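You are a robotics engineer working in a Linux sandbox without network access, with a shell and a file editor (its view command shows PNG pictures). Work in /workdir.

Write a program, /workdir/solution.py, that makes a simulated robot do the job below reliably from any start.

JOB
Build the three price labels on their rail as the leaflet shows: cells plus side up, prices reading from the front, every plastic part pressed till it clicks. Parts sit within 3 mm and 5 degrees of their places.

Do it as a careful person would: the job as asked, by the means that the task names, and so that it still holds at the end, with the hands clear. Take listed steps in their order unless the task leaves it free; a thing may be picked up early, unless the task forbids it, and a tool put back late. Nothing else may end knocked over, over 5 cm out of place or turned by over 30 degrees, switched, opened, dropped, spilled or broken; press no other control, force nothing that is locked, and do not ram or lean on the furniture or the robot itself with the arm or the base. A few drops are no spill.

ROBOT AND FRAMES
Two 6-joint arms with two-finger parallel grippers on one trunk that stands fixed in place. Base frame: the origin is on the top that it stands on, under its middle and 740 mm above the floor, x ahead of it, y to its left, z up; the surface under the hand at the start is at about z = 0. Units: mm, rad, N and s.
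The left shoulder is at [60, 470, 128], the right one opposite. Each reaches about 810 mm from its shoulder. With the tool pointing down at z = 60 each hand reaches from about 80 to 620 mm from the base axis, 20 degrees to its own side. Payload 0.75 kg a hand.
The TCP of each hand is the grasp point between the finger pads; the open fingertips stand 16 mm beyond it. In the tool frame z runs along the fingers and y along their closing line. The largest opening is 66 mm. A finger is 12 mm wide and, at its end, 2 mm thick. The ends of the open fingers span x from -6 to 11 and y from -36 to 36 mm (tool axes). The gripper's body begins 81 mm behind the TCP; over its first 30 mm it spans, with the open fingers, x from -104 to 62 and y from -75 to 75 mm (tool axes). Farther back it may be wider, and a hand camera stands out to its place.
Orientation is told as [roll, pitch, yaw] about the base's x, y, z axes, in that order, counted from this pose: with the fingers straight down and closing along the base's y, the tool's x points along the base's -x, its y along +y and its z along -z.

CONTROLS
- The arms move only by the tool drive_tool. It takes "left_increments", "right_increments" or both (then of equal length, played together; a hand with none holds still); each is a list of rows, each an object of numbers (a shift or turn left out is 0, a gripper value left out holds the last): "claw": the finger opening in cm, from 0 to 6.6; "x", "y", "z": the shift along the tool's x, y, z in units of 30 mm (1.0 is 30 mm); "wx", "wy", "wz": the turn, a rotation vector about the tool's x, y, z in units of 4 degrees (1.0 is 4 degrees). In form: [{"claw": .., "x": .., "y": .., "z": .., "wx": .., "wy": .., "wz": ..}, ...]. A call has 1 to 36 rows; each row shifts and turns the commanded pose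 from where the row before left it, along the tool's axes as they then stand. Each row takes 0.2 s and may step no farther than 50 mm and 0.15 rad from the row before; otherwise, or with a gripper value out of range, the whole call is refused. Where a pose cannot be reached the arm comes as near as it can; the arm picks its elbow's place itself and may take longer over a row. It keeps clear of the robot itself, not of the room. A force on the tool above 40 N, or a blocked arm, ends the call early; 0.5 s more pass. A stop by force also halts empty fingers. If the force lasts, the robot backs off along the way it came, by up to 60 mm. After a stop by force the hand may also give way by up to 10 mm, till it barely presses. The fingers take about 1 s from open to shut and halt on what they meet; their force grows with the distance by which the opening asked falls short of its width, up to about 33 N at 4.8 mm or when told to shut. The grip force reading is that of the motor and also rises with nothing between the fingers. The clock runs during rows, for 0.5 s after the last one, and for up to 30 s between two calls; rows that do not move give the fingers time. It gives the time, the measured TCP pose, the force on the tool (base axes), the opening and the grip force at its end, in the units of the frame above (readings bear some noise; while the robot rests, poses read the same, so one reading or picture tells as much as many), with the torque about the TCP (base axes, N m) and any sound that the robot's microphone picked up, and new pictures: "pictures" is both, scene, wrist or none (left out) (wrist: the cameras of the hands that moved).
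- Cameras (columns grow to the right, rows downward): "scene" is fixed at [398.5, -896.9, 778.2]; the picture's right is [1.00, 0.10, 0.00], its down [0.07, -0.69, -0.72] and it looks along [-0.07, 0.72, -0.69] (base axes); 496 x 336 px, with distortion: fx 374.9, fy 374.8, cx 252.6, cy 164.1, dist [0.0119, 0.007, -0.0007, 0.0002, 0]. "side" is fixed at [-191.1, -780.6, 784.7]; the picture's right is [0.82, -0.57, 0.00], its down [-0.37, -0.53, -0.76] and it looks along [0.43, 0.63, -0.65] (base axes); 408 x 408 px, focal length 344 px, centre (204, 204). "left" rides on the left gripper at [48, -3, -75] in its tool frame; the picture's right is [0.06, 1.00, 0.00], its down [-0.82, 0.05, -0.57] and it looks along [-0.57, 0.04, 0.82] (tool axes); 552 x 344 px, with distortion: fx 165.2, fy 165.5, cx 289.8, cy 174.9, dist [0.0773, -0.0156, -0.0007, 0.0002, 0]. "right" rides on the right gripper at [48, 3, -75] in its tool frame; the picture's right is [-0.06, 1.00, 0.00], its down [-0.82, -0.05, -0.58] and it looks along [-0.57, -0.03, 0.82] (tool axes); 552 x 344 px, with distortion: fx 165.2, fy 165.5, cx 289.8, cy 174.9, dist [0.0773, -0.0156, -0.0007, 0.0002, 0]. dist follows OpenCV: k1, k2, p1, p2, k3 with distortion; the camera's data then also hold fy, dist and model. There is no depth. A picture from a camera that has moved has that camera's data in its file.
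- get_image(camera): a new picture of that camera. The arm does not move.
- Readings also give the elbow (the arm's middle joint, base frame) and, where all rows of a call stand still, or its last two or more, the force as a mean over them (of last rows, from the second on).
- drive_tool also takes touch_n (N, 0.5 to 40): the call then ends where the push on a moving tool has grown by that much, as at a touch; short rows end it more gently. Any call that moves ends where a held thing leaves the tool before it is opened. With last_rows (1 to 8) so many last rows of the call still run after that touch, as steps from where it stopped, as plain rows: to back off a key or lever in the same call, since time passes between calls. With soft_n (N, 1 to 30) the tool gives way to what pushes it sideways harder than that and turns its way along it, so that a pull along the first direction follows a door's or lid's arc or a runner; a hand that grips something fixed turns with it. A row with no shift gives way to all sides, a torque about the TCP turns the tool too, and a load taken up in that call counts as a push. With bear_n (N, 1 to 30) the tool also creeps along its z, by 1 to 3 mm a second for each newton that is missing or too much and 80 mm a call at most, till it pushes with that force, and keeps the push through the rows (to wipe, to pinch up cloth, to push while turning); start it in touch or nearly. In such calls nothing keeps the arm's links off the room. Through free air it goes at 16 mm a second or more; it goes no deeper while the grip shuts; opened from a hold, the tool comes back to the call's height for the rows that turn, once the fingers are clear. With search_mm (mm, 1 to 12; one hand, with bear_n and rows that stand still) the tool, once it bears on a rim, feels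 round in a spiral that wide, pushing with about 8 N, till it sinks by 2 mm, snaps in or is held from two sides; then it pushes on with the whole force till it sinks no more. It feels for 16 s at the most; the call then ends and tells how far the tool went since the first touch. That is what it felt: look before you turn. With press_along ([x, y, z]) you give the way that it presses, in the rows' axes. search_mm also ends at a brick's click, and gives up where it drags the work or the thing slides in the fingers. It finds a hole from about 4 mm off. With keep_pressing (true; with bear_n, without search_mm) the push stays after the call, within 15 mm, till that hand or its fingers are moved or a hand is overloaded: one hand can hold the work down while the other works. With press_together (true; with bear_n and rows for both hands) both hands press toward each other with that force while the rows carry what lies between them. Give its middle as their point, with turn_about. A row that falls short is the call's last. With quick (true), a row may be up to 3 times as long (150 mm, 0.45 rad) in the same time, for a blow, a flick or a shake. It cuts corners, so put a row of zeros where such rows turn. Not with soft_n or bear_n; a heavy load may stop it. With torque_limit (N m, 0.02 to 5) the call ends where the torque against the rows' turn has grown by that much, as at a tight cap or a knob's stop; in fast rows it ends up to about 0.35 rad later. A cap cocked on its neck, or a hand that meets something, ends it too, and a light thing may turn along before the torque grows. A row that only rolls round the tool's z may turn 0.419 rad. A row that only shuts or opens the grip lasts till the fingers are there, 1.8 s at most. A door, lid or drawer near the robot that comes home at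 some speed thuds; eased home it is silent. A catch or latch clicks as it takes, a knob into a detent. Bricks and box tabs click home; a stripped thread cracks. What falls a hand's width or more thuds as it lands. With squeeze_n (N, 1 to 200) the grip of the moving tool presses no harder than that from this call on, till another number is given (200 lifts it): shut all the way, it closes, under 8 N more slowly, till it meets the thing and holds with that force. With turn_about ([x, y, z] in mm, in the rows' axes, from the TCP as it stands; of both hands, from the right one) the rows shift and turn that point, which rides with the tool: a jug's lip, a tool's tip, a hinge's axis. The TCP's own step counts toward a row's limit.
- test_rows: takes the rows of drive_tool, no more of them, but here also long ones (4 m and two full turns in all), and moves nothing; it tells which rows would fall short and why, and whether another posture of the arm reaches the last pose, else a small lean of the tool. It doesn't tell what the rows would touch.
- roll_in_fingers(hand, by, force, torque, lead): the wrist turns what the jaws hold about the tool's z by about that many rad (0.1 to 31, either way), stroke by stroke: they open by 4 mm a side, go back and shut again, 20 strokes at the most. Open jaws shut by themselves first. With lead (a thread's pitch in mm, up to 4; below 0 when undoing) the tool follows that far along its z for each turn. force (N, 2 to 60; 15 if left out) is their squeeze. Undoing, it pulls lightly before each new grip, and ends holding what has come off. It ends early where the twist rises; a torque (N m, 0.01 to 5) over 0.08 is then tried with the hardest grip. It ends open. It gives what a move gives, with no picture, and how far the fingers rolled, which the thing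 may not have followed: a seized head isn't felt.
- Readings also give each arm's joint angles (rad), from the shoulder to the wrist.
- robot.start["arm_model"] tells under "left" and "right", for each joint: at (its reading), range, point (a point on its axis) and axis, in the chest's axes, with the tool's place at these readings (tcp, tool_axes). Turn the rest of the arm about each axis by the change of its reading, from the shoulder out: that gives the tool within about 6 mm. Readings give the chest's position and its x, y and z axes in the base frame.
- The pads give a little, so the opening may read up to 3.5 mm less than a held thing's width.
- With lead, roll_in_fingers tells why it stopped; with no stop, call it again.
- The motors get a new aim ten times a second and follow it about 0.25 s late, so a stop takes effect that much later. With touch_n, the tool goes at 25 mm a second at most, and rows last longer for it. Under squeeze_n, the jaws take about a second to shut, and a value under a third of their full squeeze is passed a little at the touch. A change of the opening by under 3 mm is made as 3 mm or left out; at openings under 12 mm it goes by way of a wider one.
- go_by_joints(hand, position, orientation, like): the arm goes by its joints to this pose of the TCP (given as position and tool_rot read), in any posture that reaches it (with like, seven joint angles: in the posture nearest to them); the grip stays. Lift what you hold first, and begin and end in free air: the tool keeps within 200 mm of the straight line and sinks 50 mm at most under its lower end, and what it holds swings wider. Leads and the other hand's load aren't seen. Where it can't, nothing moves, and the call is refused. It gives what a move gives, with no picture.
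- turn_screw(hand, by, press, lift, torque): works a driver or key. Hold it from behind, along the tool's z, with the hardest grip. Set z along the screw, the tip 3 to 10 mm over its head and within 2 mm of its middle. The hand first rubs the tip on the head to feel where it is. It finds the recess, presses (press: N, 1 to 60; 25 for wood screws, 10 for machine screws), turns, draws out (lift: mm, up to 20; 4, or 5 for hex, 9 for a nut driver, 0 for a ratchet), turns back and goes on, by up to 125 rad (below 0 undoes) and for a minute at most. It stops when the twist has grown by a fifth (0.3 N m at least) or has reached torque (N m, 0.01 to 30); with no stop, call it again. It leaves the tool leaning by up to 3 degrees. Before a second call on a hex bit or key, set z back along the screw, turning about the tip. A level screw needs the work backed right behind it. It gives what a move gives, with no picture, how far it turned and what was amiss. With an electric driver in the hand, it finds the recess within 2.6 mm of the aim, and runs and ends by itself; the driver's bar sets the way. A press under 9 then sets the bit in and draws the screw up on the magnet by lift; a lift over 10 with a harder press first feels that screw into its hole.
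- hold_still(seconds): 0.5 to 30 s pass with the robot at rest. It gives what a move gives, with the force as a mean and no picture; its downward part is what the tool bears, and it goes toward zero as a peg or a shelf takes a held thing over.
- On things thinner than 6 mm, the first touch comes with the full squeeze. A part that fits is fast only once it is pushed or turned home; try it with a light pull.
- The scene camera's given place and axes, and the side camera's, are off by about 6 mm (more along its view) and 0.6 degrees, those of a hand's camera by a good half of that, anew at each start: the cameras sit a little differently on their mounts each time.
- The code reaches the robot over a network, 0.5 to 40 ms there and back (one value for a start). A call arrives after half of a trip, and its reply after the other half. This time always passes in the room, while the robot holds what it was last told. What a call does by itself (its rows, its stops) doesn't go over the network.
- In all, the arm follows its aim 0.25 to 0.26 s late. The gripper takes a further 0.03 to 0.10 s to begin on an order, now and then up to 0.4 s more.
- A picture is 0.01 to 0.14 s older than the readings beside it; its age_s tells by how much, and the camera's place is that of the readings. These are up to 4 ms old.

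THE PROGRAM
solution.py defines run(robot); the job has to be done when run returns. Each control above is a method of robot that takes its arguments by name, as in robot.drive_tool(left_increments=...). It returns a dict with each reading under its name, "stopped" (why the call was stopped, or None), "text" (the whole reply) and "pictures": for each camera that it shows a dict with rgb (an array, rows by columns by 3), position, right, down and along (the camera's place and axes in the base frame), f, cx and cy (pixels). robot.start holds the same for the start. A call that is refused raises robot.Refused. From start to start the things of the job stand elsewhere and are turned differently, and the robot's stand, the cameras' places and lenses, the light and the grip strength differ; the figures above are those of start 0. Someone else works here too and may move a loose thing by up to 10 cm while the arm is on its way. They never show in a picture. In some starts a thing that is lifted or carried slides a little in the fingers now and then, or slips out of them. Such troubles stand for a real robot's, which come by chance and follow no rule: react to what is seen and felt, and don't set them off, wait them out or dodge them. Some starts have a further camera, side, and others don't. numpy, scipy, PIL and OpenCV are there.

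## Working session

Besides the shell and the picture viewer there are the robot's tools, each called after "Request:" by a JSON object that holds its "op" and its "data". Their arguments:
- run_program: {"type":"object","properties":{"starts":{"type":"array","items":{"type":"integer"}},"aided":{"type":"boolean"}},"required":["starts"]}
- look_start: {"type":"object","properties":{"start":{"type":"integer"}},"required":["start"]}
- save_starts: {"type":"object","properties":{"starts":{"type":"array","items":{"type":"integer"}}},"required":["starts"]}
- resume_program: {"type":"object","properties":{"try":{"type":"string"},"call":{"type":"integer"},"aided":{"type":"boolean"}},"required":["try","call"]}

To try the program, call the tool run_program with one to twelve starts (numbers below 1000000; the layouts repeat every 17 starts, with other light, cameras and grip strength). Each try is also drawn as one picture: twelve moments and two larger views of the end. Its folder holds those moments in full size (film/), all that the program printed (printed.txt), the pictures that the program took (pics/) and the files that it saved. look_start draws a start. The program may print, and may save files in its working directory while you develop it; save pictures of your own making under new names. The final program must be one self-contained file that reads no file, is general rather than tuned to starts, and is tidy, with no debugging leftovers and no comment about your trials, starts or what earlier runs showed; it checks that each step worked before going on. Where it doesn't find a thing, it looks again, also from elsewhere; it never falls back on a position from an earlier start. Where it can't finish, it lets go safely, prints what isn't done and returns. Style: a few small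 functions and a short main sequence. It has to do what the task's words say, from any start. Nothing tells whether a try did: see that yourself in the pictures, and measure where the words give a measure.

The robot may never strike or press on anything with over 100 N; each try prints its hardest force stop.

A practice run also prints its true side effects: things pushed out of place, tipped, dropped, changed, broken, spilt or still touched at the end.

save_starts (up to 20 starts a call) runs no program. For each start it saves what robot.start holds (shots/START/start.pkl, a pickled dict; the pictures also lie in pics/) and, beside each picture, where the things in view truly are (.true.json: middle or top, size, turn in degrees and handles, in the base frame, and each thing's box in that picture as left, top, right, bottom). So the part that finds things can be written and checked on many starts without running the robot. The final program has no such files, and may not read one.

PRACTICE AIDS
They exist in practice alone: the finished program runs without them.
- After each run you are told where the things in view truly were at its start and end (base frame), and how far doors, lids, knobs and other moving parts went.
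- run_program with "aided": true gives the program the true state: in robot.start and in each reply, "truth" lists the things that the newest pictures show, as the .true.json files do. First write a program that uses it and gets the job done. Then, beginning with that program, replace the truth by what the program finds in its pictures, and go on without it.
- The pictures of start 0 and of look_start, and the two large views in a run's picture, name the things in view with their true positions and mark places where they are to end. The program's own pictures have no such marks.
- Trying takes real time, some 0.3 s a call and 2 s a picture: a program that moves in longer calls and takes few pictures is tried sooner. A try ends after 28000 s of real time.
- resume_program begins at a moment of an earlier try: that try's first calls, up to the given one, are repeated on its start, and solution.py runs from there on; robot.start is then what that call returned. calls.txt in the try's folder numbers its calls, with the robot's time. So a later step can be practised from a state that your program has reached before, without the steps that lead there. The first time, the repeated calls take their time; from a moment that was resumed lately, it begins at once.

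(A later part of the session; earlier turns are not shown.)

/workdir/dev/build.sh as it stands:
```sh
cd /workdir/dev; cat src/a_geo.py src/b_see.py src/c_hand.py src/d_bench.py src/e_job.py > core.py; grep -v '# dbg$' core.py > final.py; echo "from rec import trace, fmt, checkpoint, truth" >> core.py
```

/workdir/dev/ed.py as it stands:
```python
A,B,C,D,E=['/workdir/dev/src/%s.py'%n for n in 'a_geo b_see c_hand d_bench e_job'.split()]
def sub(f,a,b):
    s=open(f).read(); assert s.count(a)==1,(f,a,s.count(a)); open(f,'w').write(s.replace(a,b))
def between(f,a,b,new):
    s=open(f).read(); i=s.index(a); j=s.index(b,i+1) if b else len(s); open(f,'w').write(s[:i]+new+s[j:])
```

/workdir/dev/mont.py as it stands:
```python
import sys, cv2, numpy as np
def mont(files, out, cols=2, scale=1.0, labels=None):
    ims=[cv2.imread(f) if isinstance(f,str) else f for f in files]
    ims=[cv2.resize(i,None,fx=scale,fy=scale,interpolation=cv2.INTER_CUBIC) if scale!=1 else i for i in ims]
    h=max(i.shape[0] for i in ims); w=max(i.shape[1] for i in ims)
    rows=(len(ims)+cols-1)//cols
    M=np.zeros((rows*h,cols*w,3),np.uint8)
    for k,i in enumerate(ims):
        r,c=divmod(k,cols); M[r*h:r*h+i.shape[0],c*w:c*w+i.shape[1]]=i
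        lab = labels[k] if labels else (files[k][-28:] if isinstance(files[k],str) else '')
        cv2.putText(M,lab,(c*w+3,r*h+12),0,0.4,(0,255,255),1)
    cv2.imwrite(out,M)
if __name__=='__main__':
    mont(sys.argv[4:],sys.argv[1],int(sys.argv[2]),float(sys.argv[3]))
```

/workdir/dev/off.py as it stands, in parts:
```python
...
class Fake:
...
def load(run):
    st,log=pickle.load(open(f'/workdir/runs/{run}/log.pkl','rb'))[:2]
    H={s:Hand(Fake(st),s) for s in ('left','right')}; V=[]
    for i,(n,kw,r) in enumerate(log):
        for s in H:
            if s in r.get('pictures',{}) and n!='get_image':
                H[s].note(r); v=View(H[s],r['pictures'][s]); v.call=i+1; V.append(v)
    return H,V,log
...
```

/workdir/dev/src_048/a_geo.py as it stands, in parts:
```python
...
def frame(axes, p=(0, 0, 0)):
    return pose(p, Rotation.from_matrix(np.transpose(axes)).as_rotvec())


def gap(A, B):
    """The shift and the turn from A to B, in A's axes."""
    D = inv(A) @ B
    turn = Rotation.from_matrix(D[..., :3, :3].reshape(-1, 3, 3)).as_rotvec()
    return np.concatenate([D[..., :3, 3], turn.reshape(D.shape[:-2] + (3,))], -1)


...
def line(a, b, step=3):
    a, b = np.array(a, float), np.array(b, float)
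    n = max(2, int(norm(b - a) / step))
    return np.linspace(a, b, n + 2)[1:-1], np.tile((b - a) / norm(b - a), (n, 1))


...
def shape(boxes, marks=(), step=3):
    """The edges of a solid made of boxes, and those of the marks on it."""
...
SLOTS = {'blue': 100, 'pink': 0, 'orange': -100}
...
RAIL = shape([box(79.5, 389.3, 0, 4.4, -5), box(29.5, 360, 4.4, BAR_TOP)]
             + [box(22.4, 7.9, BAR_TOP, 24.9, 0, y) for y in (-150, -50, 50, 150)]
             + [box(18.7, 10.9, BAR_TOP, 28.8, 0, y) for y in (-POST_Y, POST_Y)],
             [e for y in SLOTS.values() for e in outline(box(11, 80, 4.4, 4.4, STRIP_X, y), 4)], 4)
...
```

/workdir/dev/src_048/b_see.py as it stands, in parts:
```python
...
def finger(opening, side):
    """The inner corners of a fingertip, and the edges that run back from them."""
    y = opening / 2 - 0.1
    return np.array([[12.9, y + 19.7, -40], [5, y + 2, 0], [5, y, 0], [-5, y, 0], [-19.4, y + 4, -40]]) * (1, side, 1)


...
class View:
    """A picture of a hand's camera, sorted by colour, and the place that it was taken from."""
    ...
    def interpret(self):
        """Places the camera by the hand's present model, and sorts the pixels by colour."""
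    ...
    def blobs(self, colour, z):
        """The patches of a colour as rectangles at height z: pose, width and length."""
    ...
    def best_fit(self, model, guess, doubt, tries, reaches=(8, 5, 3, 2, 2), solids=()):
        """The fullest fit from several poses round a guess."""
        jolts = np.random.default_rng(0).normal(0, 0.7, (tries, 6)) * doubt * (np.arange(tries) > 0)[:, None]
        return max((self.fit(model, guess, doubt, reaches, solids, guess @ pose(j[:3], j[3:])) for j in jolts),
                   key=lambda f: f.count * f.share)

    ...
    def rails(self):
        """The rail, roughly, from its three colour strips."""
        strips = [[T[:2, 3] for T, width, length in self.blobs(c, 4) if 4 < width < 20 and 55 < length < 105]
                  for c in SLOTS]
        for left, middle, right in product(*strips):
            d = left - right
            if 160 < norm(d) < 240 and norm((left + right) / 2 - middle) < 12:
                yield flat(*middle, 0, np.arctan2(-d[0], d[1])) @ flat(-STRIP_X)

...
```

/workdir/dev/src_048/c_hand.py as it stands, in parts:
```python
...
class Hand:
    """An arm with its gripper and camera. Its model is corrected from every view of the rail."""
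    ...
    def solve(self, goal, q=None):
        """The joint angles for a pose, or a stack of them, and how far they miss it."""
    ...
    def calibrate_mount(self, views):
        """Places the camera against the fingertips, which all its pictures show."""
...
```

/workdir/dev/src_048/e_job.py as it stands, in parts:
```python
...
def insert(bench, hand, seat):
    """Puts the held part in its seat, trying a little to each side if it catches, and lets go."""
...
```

View /workdir/v/a.png

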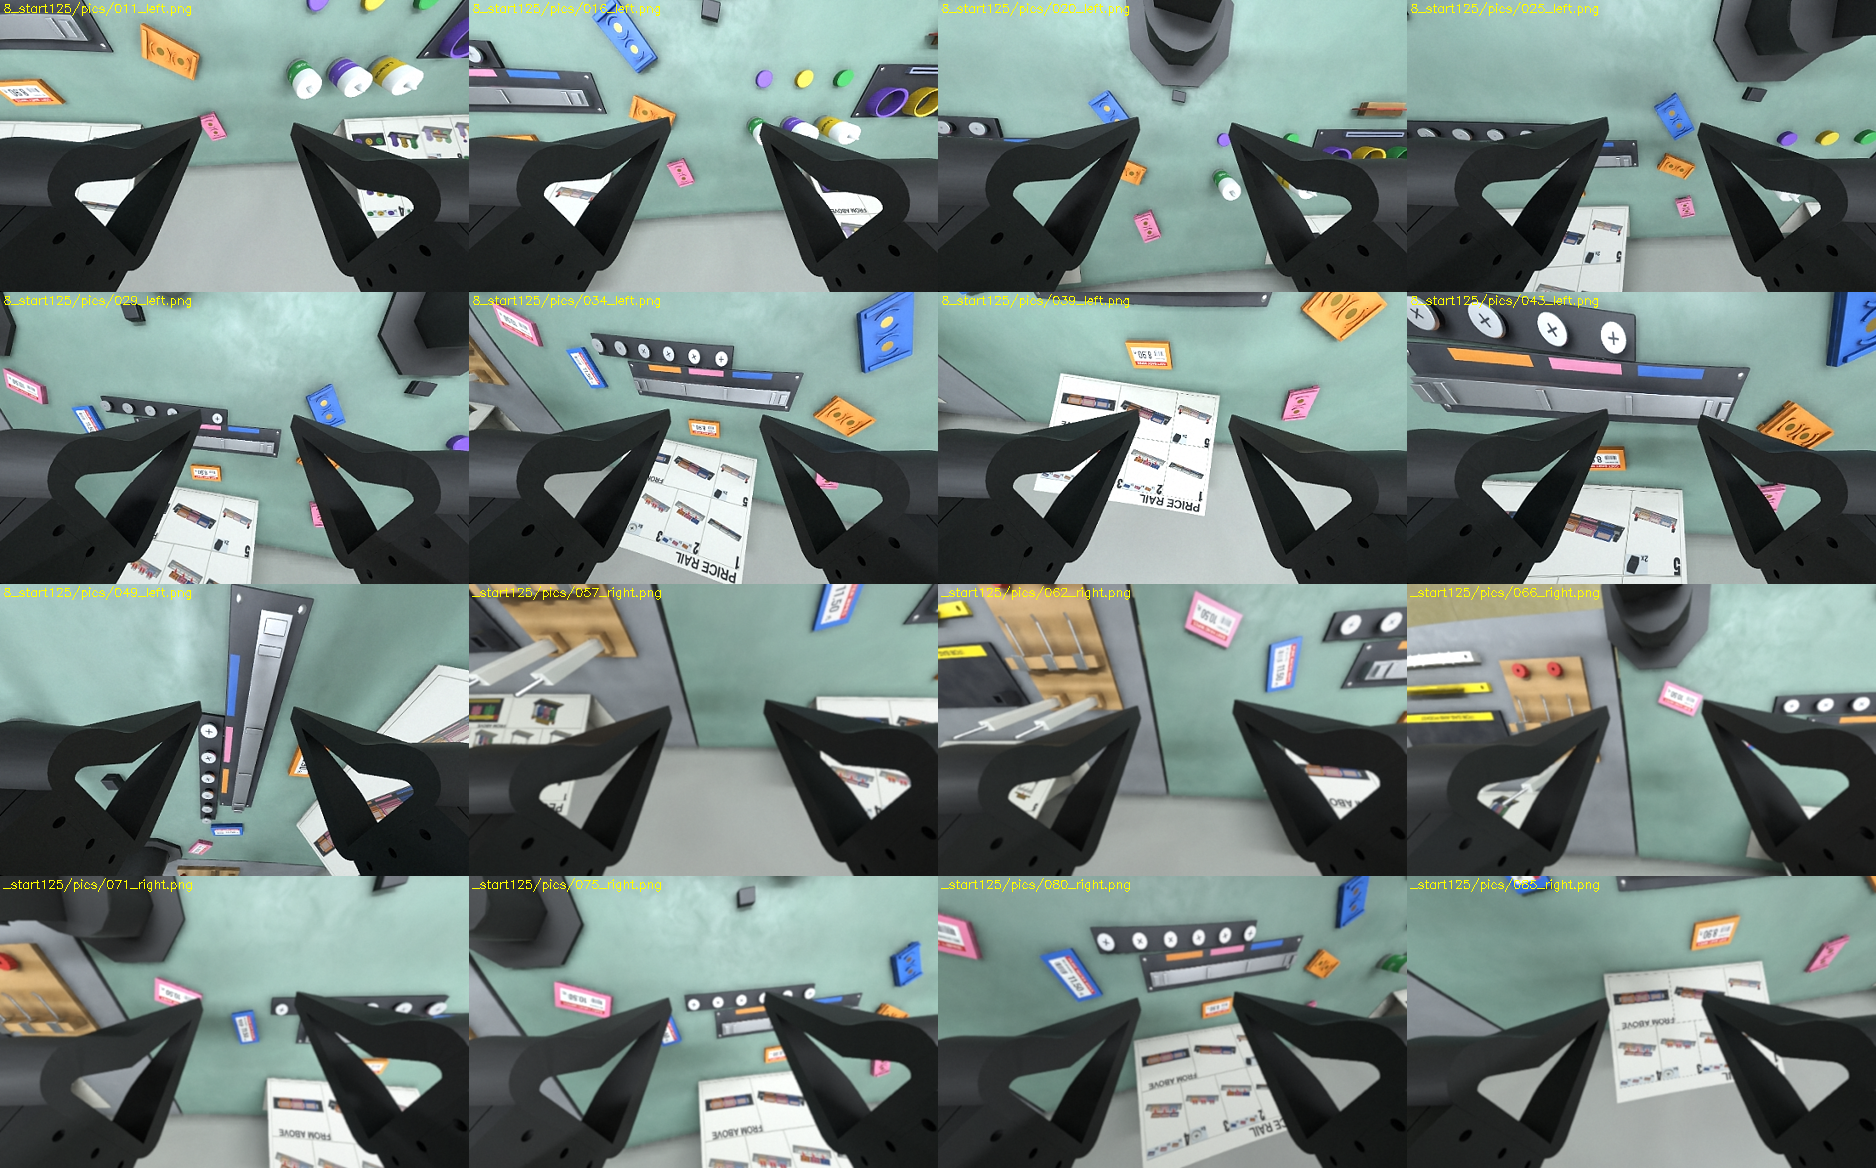

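Request:
{"op": "save_starts", "data": {"starts": [125]}}

```text
shots/125: start.pkl, pics/000_scene.true.json, pics/000_right.true.json, pics/000_left.true.json, pics/000_side.true.json
```

```bash
cd /workdir && cat runs/048_start125/pics/080_right.json; ls runs/048_start125/pics | head
```

```text
{"position": [217.0, -144.5, 337.4], "right": [0.0577, 0.9537, 0.2952], "down": [0.8165, -0.2153, 0.5358], "along": [0.5745, 0.2101, -0.7911], "f": 165.2, "cx": 289.8, "cy": 174.9, "fy": 165.5, "dist": [0.0773, -0.0156, -0.0007, 0.0002, 0], "model": "radial", "age_s": 0.051}000_left.json
000_left.png
000_right.json
000_right.png
000_scene.json
000_scene.png
000_side.json
000_side.png
011_left.json
011_left.png
```

```bash
cd /workdir && cat > dev/offp.py <<'EOF'
"""dev only: rebuild survey views from a run's pics/ folder and shots/START/start.pkl"""
import sys,json,glob,os; sys.path.insert(0,'/workdir/dev')
from off import *
def views(run,start,side,lo,hi,hand=None):
    st=pickle.load(open(f'/workdir/shots/{start}/start.pkl','rb'))
    h=hand or Hand(Fake(st),side); m0=Hand(Fake(st),side); V=[]
    for f in sorted(glob.glob(f'/workdir/runs/{run}/pics/*_{side}.png'),key=lambda f:int(os.path.basename(f).split('_')[0])):
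        n=int(os.path.basename(f).split('_')[0])
        if lo<=n<=hi:
            pic=json.load(open(f[:-3]+'json')); pic['rgb']=np.ascontiguousarray(cv2.imread(f)[...,::-1])
            h.q=m0.solve(frame([pic['right'],pic['down'],pic['along']],pic['position'])@inv(m0.mount))[0]
            v=View(h,pic); v.call=n; V.append(v)
    return h,V
EOF
cat > /tmp/t1.py <<'EOF'
import sys; sys.path.insert(0,'/workdir/dev')
from offp import *
h=None
for lo,hi in ((50,90),(125,160),(195,230),(262,294)):
    h,V=views('048_start125',125,'right',lo,hi,h)
    m=h.mount.copy()
    view = View(h, dict(V[0].pic, rgb=np.percentile([v.rgb for v in V], 75, axis=0)))
    view.place, view.clear = h.mount, np.ones_like(view.clear)
    tips = shape([], [line(*finger(h.opening, side)[i:i + 2], 1.5) for side in (-1, 1) for i in (0, 2, 3)])
    found = view.best_fit(tips, np.eye(4), (4, 4, 4, 1e-4, 1e-4, 1e-4), 8, (14, 10, 6, 3, 2))
    ok=h.calibrate_mount(V); print('mount',ok,found.share,gap(m,h.mount))
    for v in V:
        v.interpret()
        st=[[(round(w,1),round(l)) for T,w,l in v.blobs(c,4) if 3<w<30 and 40<l<130] for c in SLOTS]
        fits=[v.best_fit(RAIL,T,(8,8,12,.05,.05,.02),10,(12,8,5,3,2,2)) for T in v.rails()]
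        print(v.call,st if all(st) else '',[(round(f.share,2),f.count) for f in fits])
EOF
python /tmp/t1.py
```

```text
mount True 0.9841269841269841 [-0.61  0.4  -0.28 -0.   -0.    0.  ]
57  []
62  []
66  []
71  []
75 [[(20.0, 53), (16.4, 80)], [(16.8, 43), (20.5, 61), (6.7, 43)], [(27.3, 53), (18.3, 78)]] []
80 [[(17.4, 96)], [(17.9, 55), (12.9, 43), (8.9, 72), (20.2, 94)], [(15.6, 86)]] []
85 [[(17.6, 55)], [(23.2, 46)], [(10.6, 66)]] []
mount True 0.9761904761904762 [ 0.01  0.01  0.   -0.   -0.    0.  ]
130 [[(13.9, 57)], [(15.8, 62)], [(15.4, 94), (16.6, 44)]] []
134  []
139  []
143 [[(19.7, 94)], [(20.1, 85), (24.3, 95)], [(18.7, 87)]] []
148 [[(12.4, 40), (19.5, 103)], [(20.3, 79), (23.7, 103), (9.0, 73)], [(18.3, 91)]] []
152 [[(23.8, 50), (17.5, 94), (22.7, 55)], [(17.4, 52), (21.2, 62), (20.7, 93)], [(26.7, 57), (15.3, 85)]] []
157 [[(16.8, 102)], [(20.8, 79), (18.5, 100)], [(13.6, 88)]] [(np.float64(0.6), np.int64(457))]
mount True 0.9841269841269841 [ 0.    0.02 -0.03 -0.   -0.    0.  ]
200 [[(15.5, 56)], [(20.3, 122), (11.0, 78), (24.3, 51)], [(16.9, 107)]] []
204  []
209  []
213 [[(15.0, 91)], [(22.0, 80), (20.7, 51), (21.8, 65)], [(18.2, 87)]] []
218  []
222 [[(17.7, 97)], [(14.8, 41), (20.0, 95)], [(16.9, 87)]] []
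226  []
mount True 0.9920634920634921 [-0.01 -0.02  0.03 -0.   -0.    0.  ]
267 [[(10.0, 51), (9.1, 43)], [(15.6, 59), (5.6, 51), (19.4, 73), (6.3, 40)], [(12.5, 43)]] []
271  []
276  []
280  []
284 [[(11.7, 41)], [(19.7, 75), (22.7, 55), (7.5, 46)], [(18.8, 47), (18.0, 89)]] []
288 [[(17.4, 94)], [(19.8, 58), (19.4, 92), (9.3, 71)], [(29.2, 43), (15.8, 84)]] [(np.float64(0.76), np.int64(626))]
293 [[(19.5, 62), (15.8, 100), (19.6, 55)], [(18.9, 72), (24.6, 50), (17.0, 99)], [(12.5, 87)]] [(np.float64(0.67), np.int64(576))]
```

```bash
cd /workdir && python - <<'EOF'
import sys; sys.path.insert(0,'/workdir/dev')
from ed import *
sub(B,"if 4 < width < 20 and 55 < length < 105]","if 4 < width < 30 and 55 < length < 120]")
EOF
sh dev/build.sh; python /tmp/t1.py | grep -E "mount|np.float" | sed 's/.*\]\] \[/[/'
```

```text
mount True 0.9841269841269841 [-0.61  0.4  -0.28 -0.   -0.    0.  ]
[(np.float64(0.75), np.int64(678))]
mount True 0.9761904761904762 [ 0.01  0.01  0.   -0.   -0.    0.  ]
[(np.float64(0.72), np.int64(670))]
[(np.float64(0.72), np.int64(671))]
[(np.float64(0.74), np.int64(630))]
[(np.float64(0.6), np.int64(457))]
mount True 0.9841269841269841 [ 0.    0.02 -0.03 -0.   -0.    0.  ]
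[(np.float64(0.75), np.int64(698))]
mount True 0.9920634920634921 [-0.01 -0.02  0.03 -0.   -0.    0.  ]
[(np.float64(0.76), np.int64(626))]
[(np.float64(0.67), np.int64(576))]
```

```bash
cd /workdir && for s in 133 130 125 119; do echo == $s; ls runs/048_start$s/pics | grep png | sort -n | awk -F_ '$1>250' | tr '\n' ' ' | sed 's/.png//g;s/_left/L/g;s/_right/R/g'; echo; done
```

```text
== 133
255L 257L 268L 273L 277L 303L 308L 336L 345L 347L 360L 364L 369L 391L 413L 415L 424L 426L 441L 445L 447L 473L 496L 498L 506L 508L 526L 530L 536L 565L 593L 620L 622L 634R 636R 657R 662R 666R 688R 715R 717R 725R 727R 751R 755R 759R 786R 813R 815R 823R 825R 852R 857R 862R 888R 909R 911R 919R 921R 962R 966R 969R 993R 1018R 1045R 1047R 1060R 1065R 1068R 1087R 1095R 1097R 1114R 1119R 1123R 1151R 1162L 1164L 1176L 1180L 1184L 1208L 1219R 1221R 1240R 1244R 1247R 1274R 
== 130
283R 295L 297L 319L 361R 364R 376R 381R 383R 414R 422R 425R 453R 457R 466R 495R 523R 525R 533R 535R 551R 555R 557R 579R 611R 613R 621R 623R 647R 651R 658R 687R 711R 713R 721R 723R 734R 739R 742R 767R 790R 792R 800R 802R 817R 821R 823R 849R 868R 870R 878R 880R 895R 900R 902R 926R 947R 949R 957R 959R 967R 969R 981R 985R 991R 1011R 1020R 1022R 1037R 1042R 1049R 1070R 1078R 1080R 1108R 1112R 1114R 1140R 1148R 1150R 1162R 1166R 1170R 1192R 1200L 1204L 1208L 1212L 1216L 1220L 1224L 1231R 1235R 1239R 1243R 1247R 1251R 1256R 1267L 1269L 1280L 1320R 1322R 1339R 1343R 1345R 1372R 
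== 125
251L 255L 259L 267R 271R 276R 280R 284R 288R 293R 297R 301R 313L 315L 327L 332L 335L 360L 369L 371L 383L 388L 392L 414L 422L 425L 435L 440L 444L 493L 501L 503L 514L 519L 522L 549L 572L 574L 582L 584L 599L 603L 607L 645L 665L 667L 675L 677L 697L 701L 704L 734L 759L 761L 773R 775R 787R 791R 794R 821R 861R 863R 871R 873R 891R 895R 908R 933R 964R 966R 974R 976R 992R 996R 1001R 1032R 1053R 1055R 1063R 1065R 1077R 1125L 1127L 1143L 1147L 1151L 1175L 1186R 1188R 1204R 1248L 1250L 1264L 1268L 1278L 1310L 1319L 1321L 1336L 1340L 1343L 1364L 1372L 1374L 1396L 1400L 1402L 1430L 1434L 1438L 1442L 1446L 1451L 1455L 1459L 1466R 1470R 1474R 1478R 1482R 1486R 1490R 1498R 1500R 1513R 1517R 1522R 1548R 
== 119
255L 258L 274L 316R 318R 334R 338R 343R 367R 379L 381L 394L 399L 402L 432L 458L 460L 472R 474R 487R 491R 496R 525R 554R 556R 564R 567R 579R 583R 586R 611R 632R 634R 642R 644R 676R 680R 684R 712R 732R 734R 742R 744R 770R 774R 780R 808R 829R 831R 839R 841R 855R 859R 862R 887R 911R 913R 921R 923R 937R 942R 947R 972R 980R 982R 996R 1000R 1002R 1024R 1032R 1034R 1050R 1054R 1057R 1083R 1095L 1097L 1112L 1116L 1119L 1140L 1152R 1154R 1162R 1164R 1179R 1183R 1186R 1208R 
```

```bash
cd /workdir && R=runs/048_start; python dev/mont.py v/a.png 3 1.1 ${R}133/pics/415_left.png ${R}133/pics/498_left.png ${R}133/pics/622_left.png ${R}130/pics/870_right.png ${R}130/pics/949_right.png ${R}130/pics/959_right.png ${R}125/pics/966_right.png ${R}125/pics/1055_right.png ${R}125/pics/1127_left.png ${R}119/pics/734_right.png ${R}119/pics/831_right.png ${R}119/pics/913_right.png
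```

```text
(no output)
```

View /workdir/v/a.png

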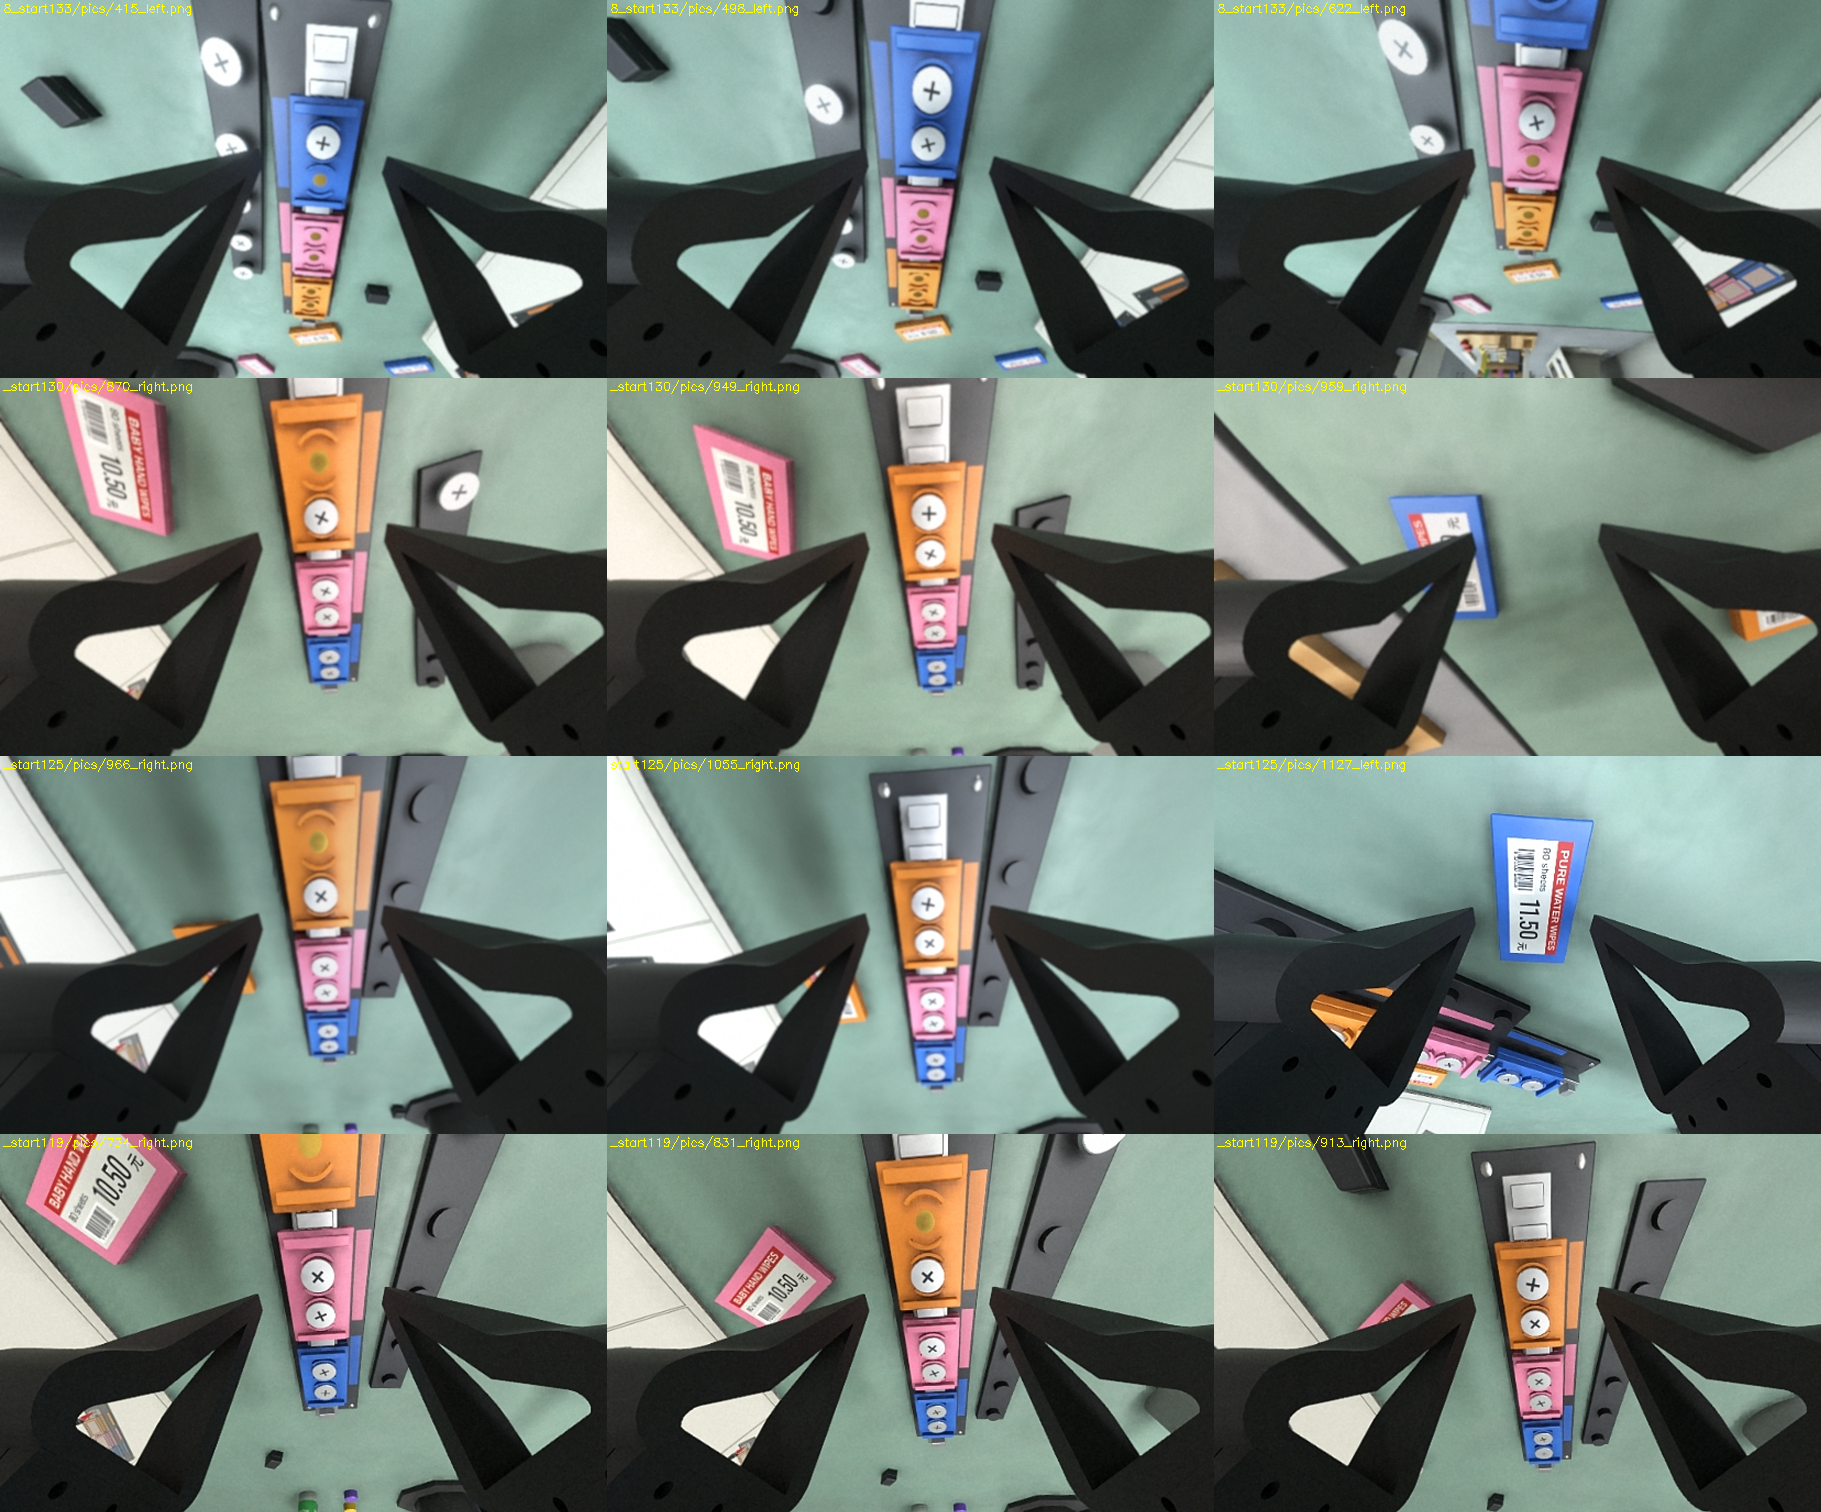

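```bash
cd /workdir && cp dev/final.py solution.py && cp dev/final.py dev/sol_049.py && rm -rf dev/src_049 && cp -r dev/src dev/src_049 && diff dev/sol_048.py solution.py
```

```text
303c303
<         strips = [[T[:2, 3] for T, width, length in self.blobs(c, 4) if 4 < width < 20 and 55 < length < 105]
---
>         strips = [[T[:2, 3] for T, width, length in self.blobs(c, 4) if 4 < width < 30 and 55 < length < 120]
```

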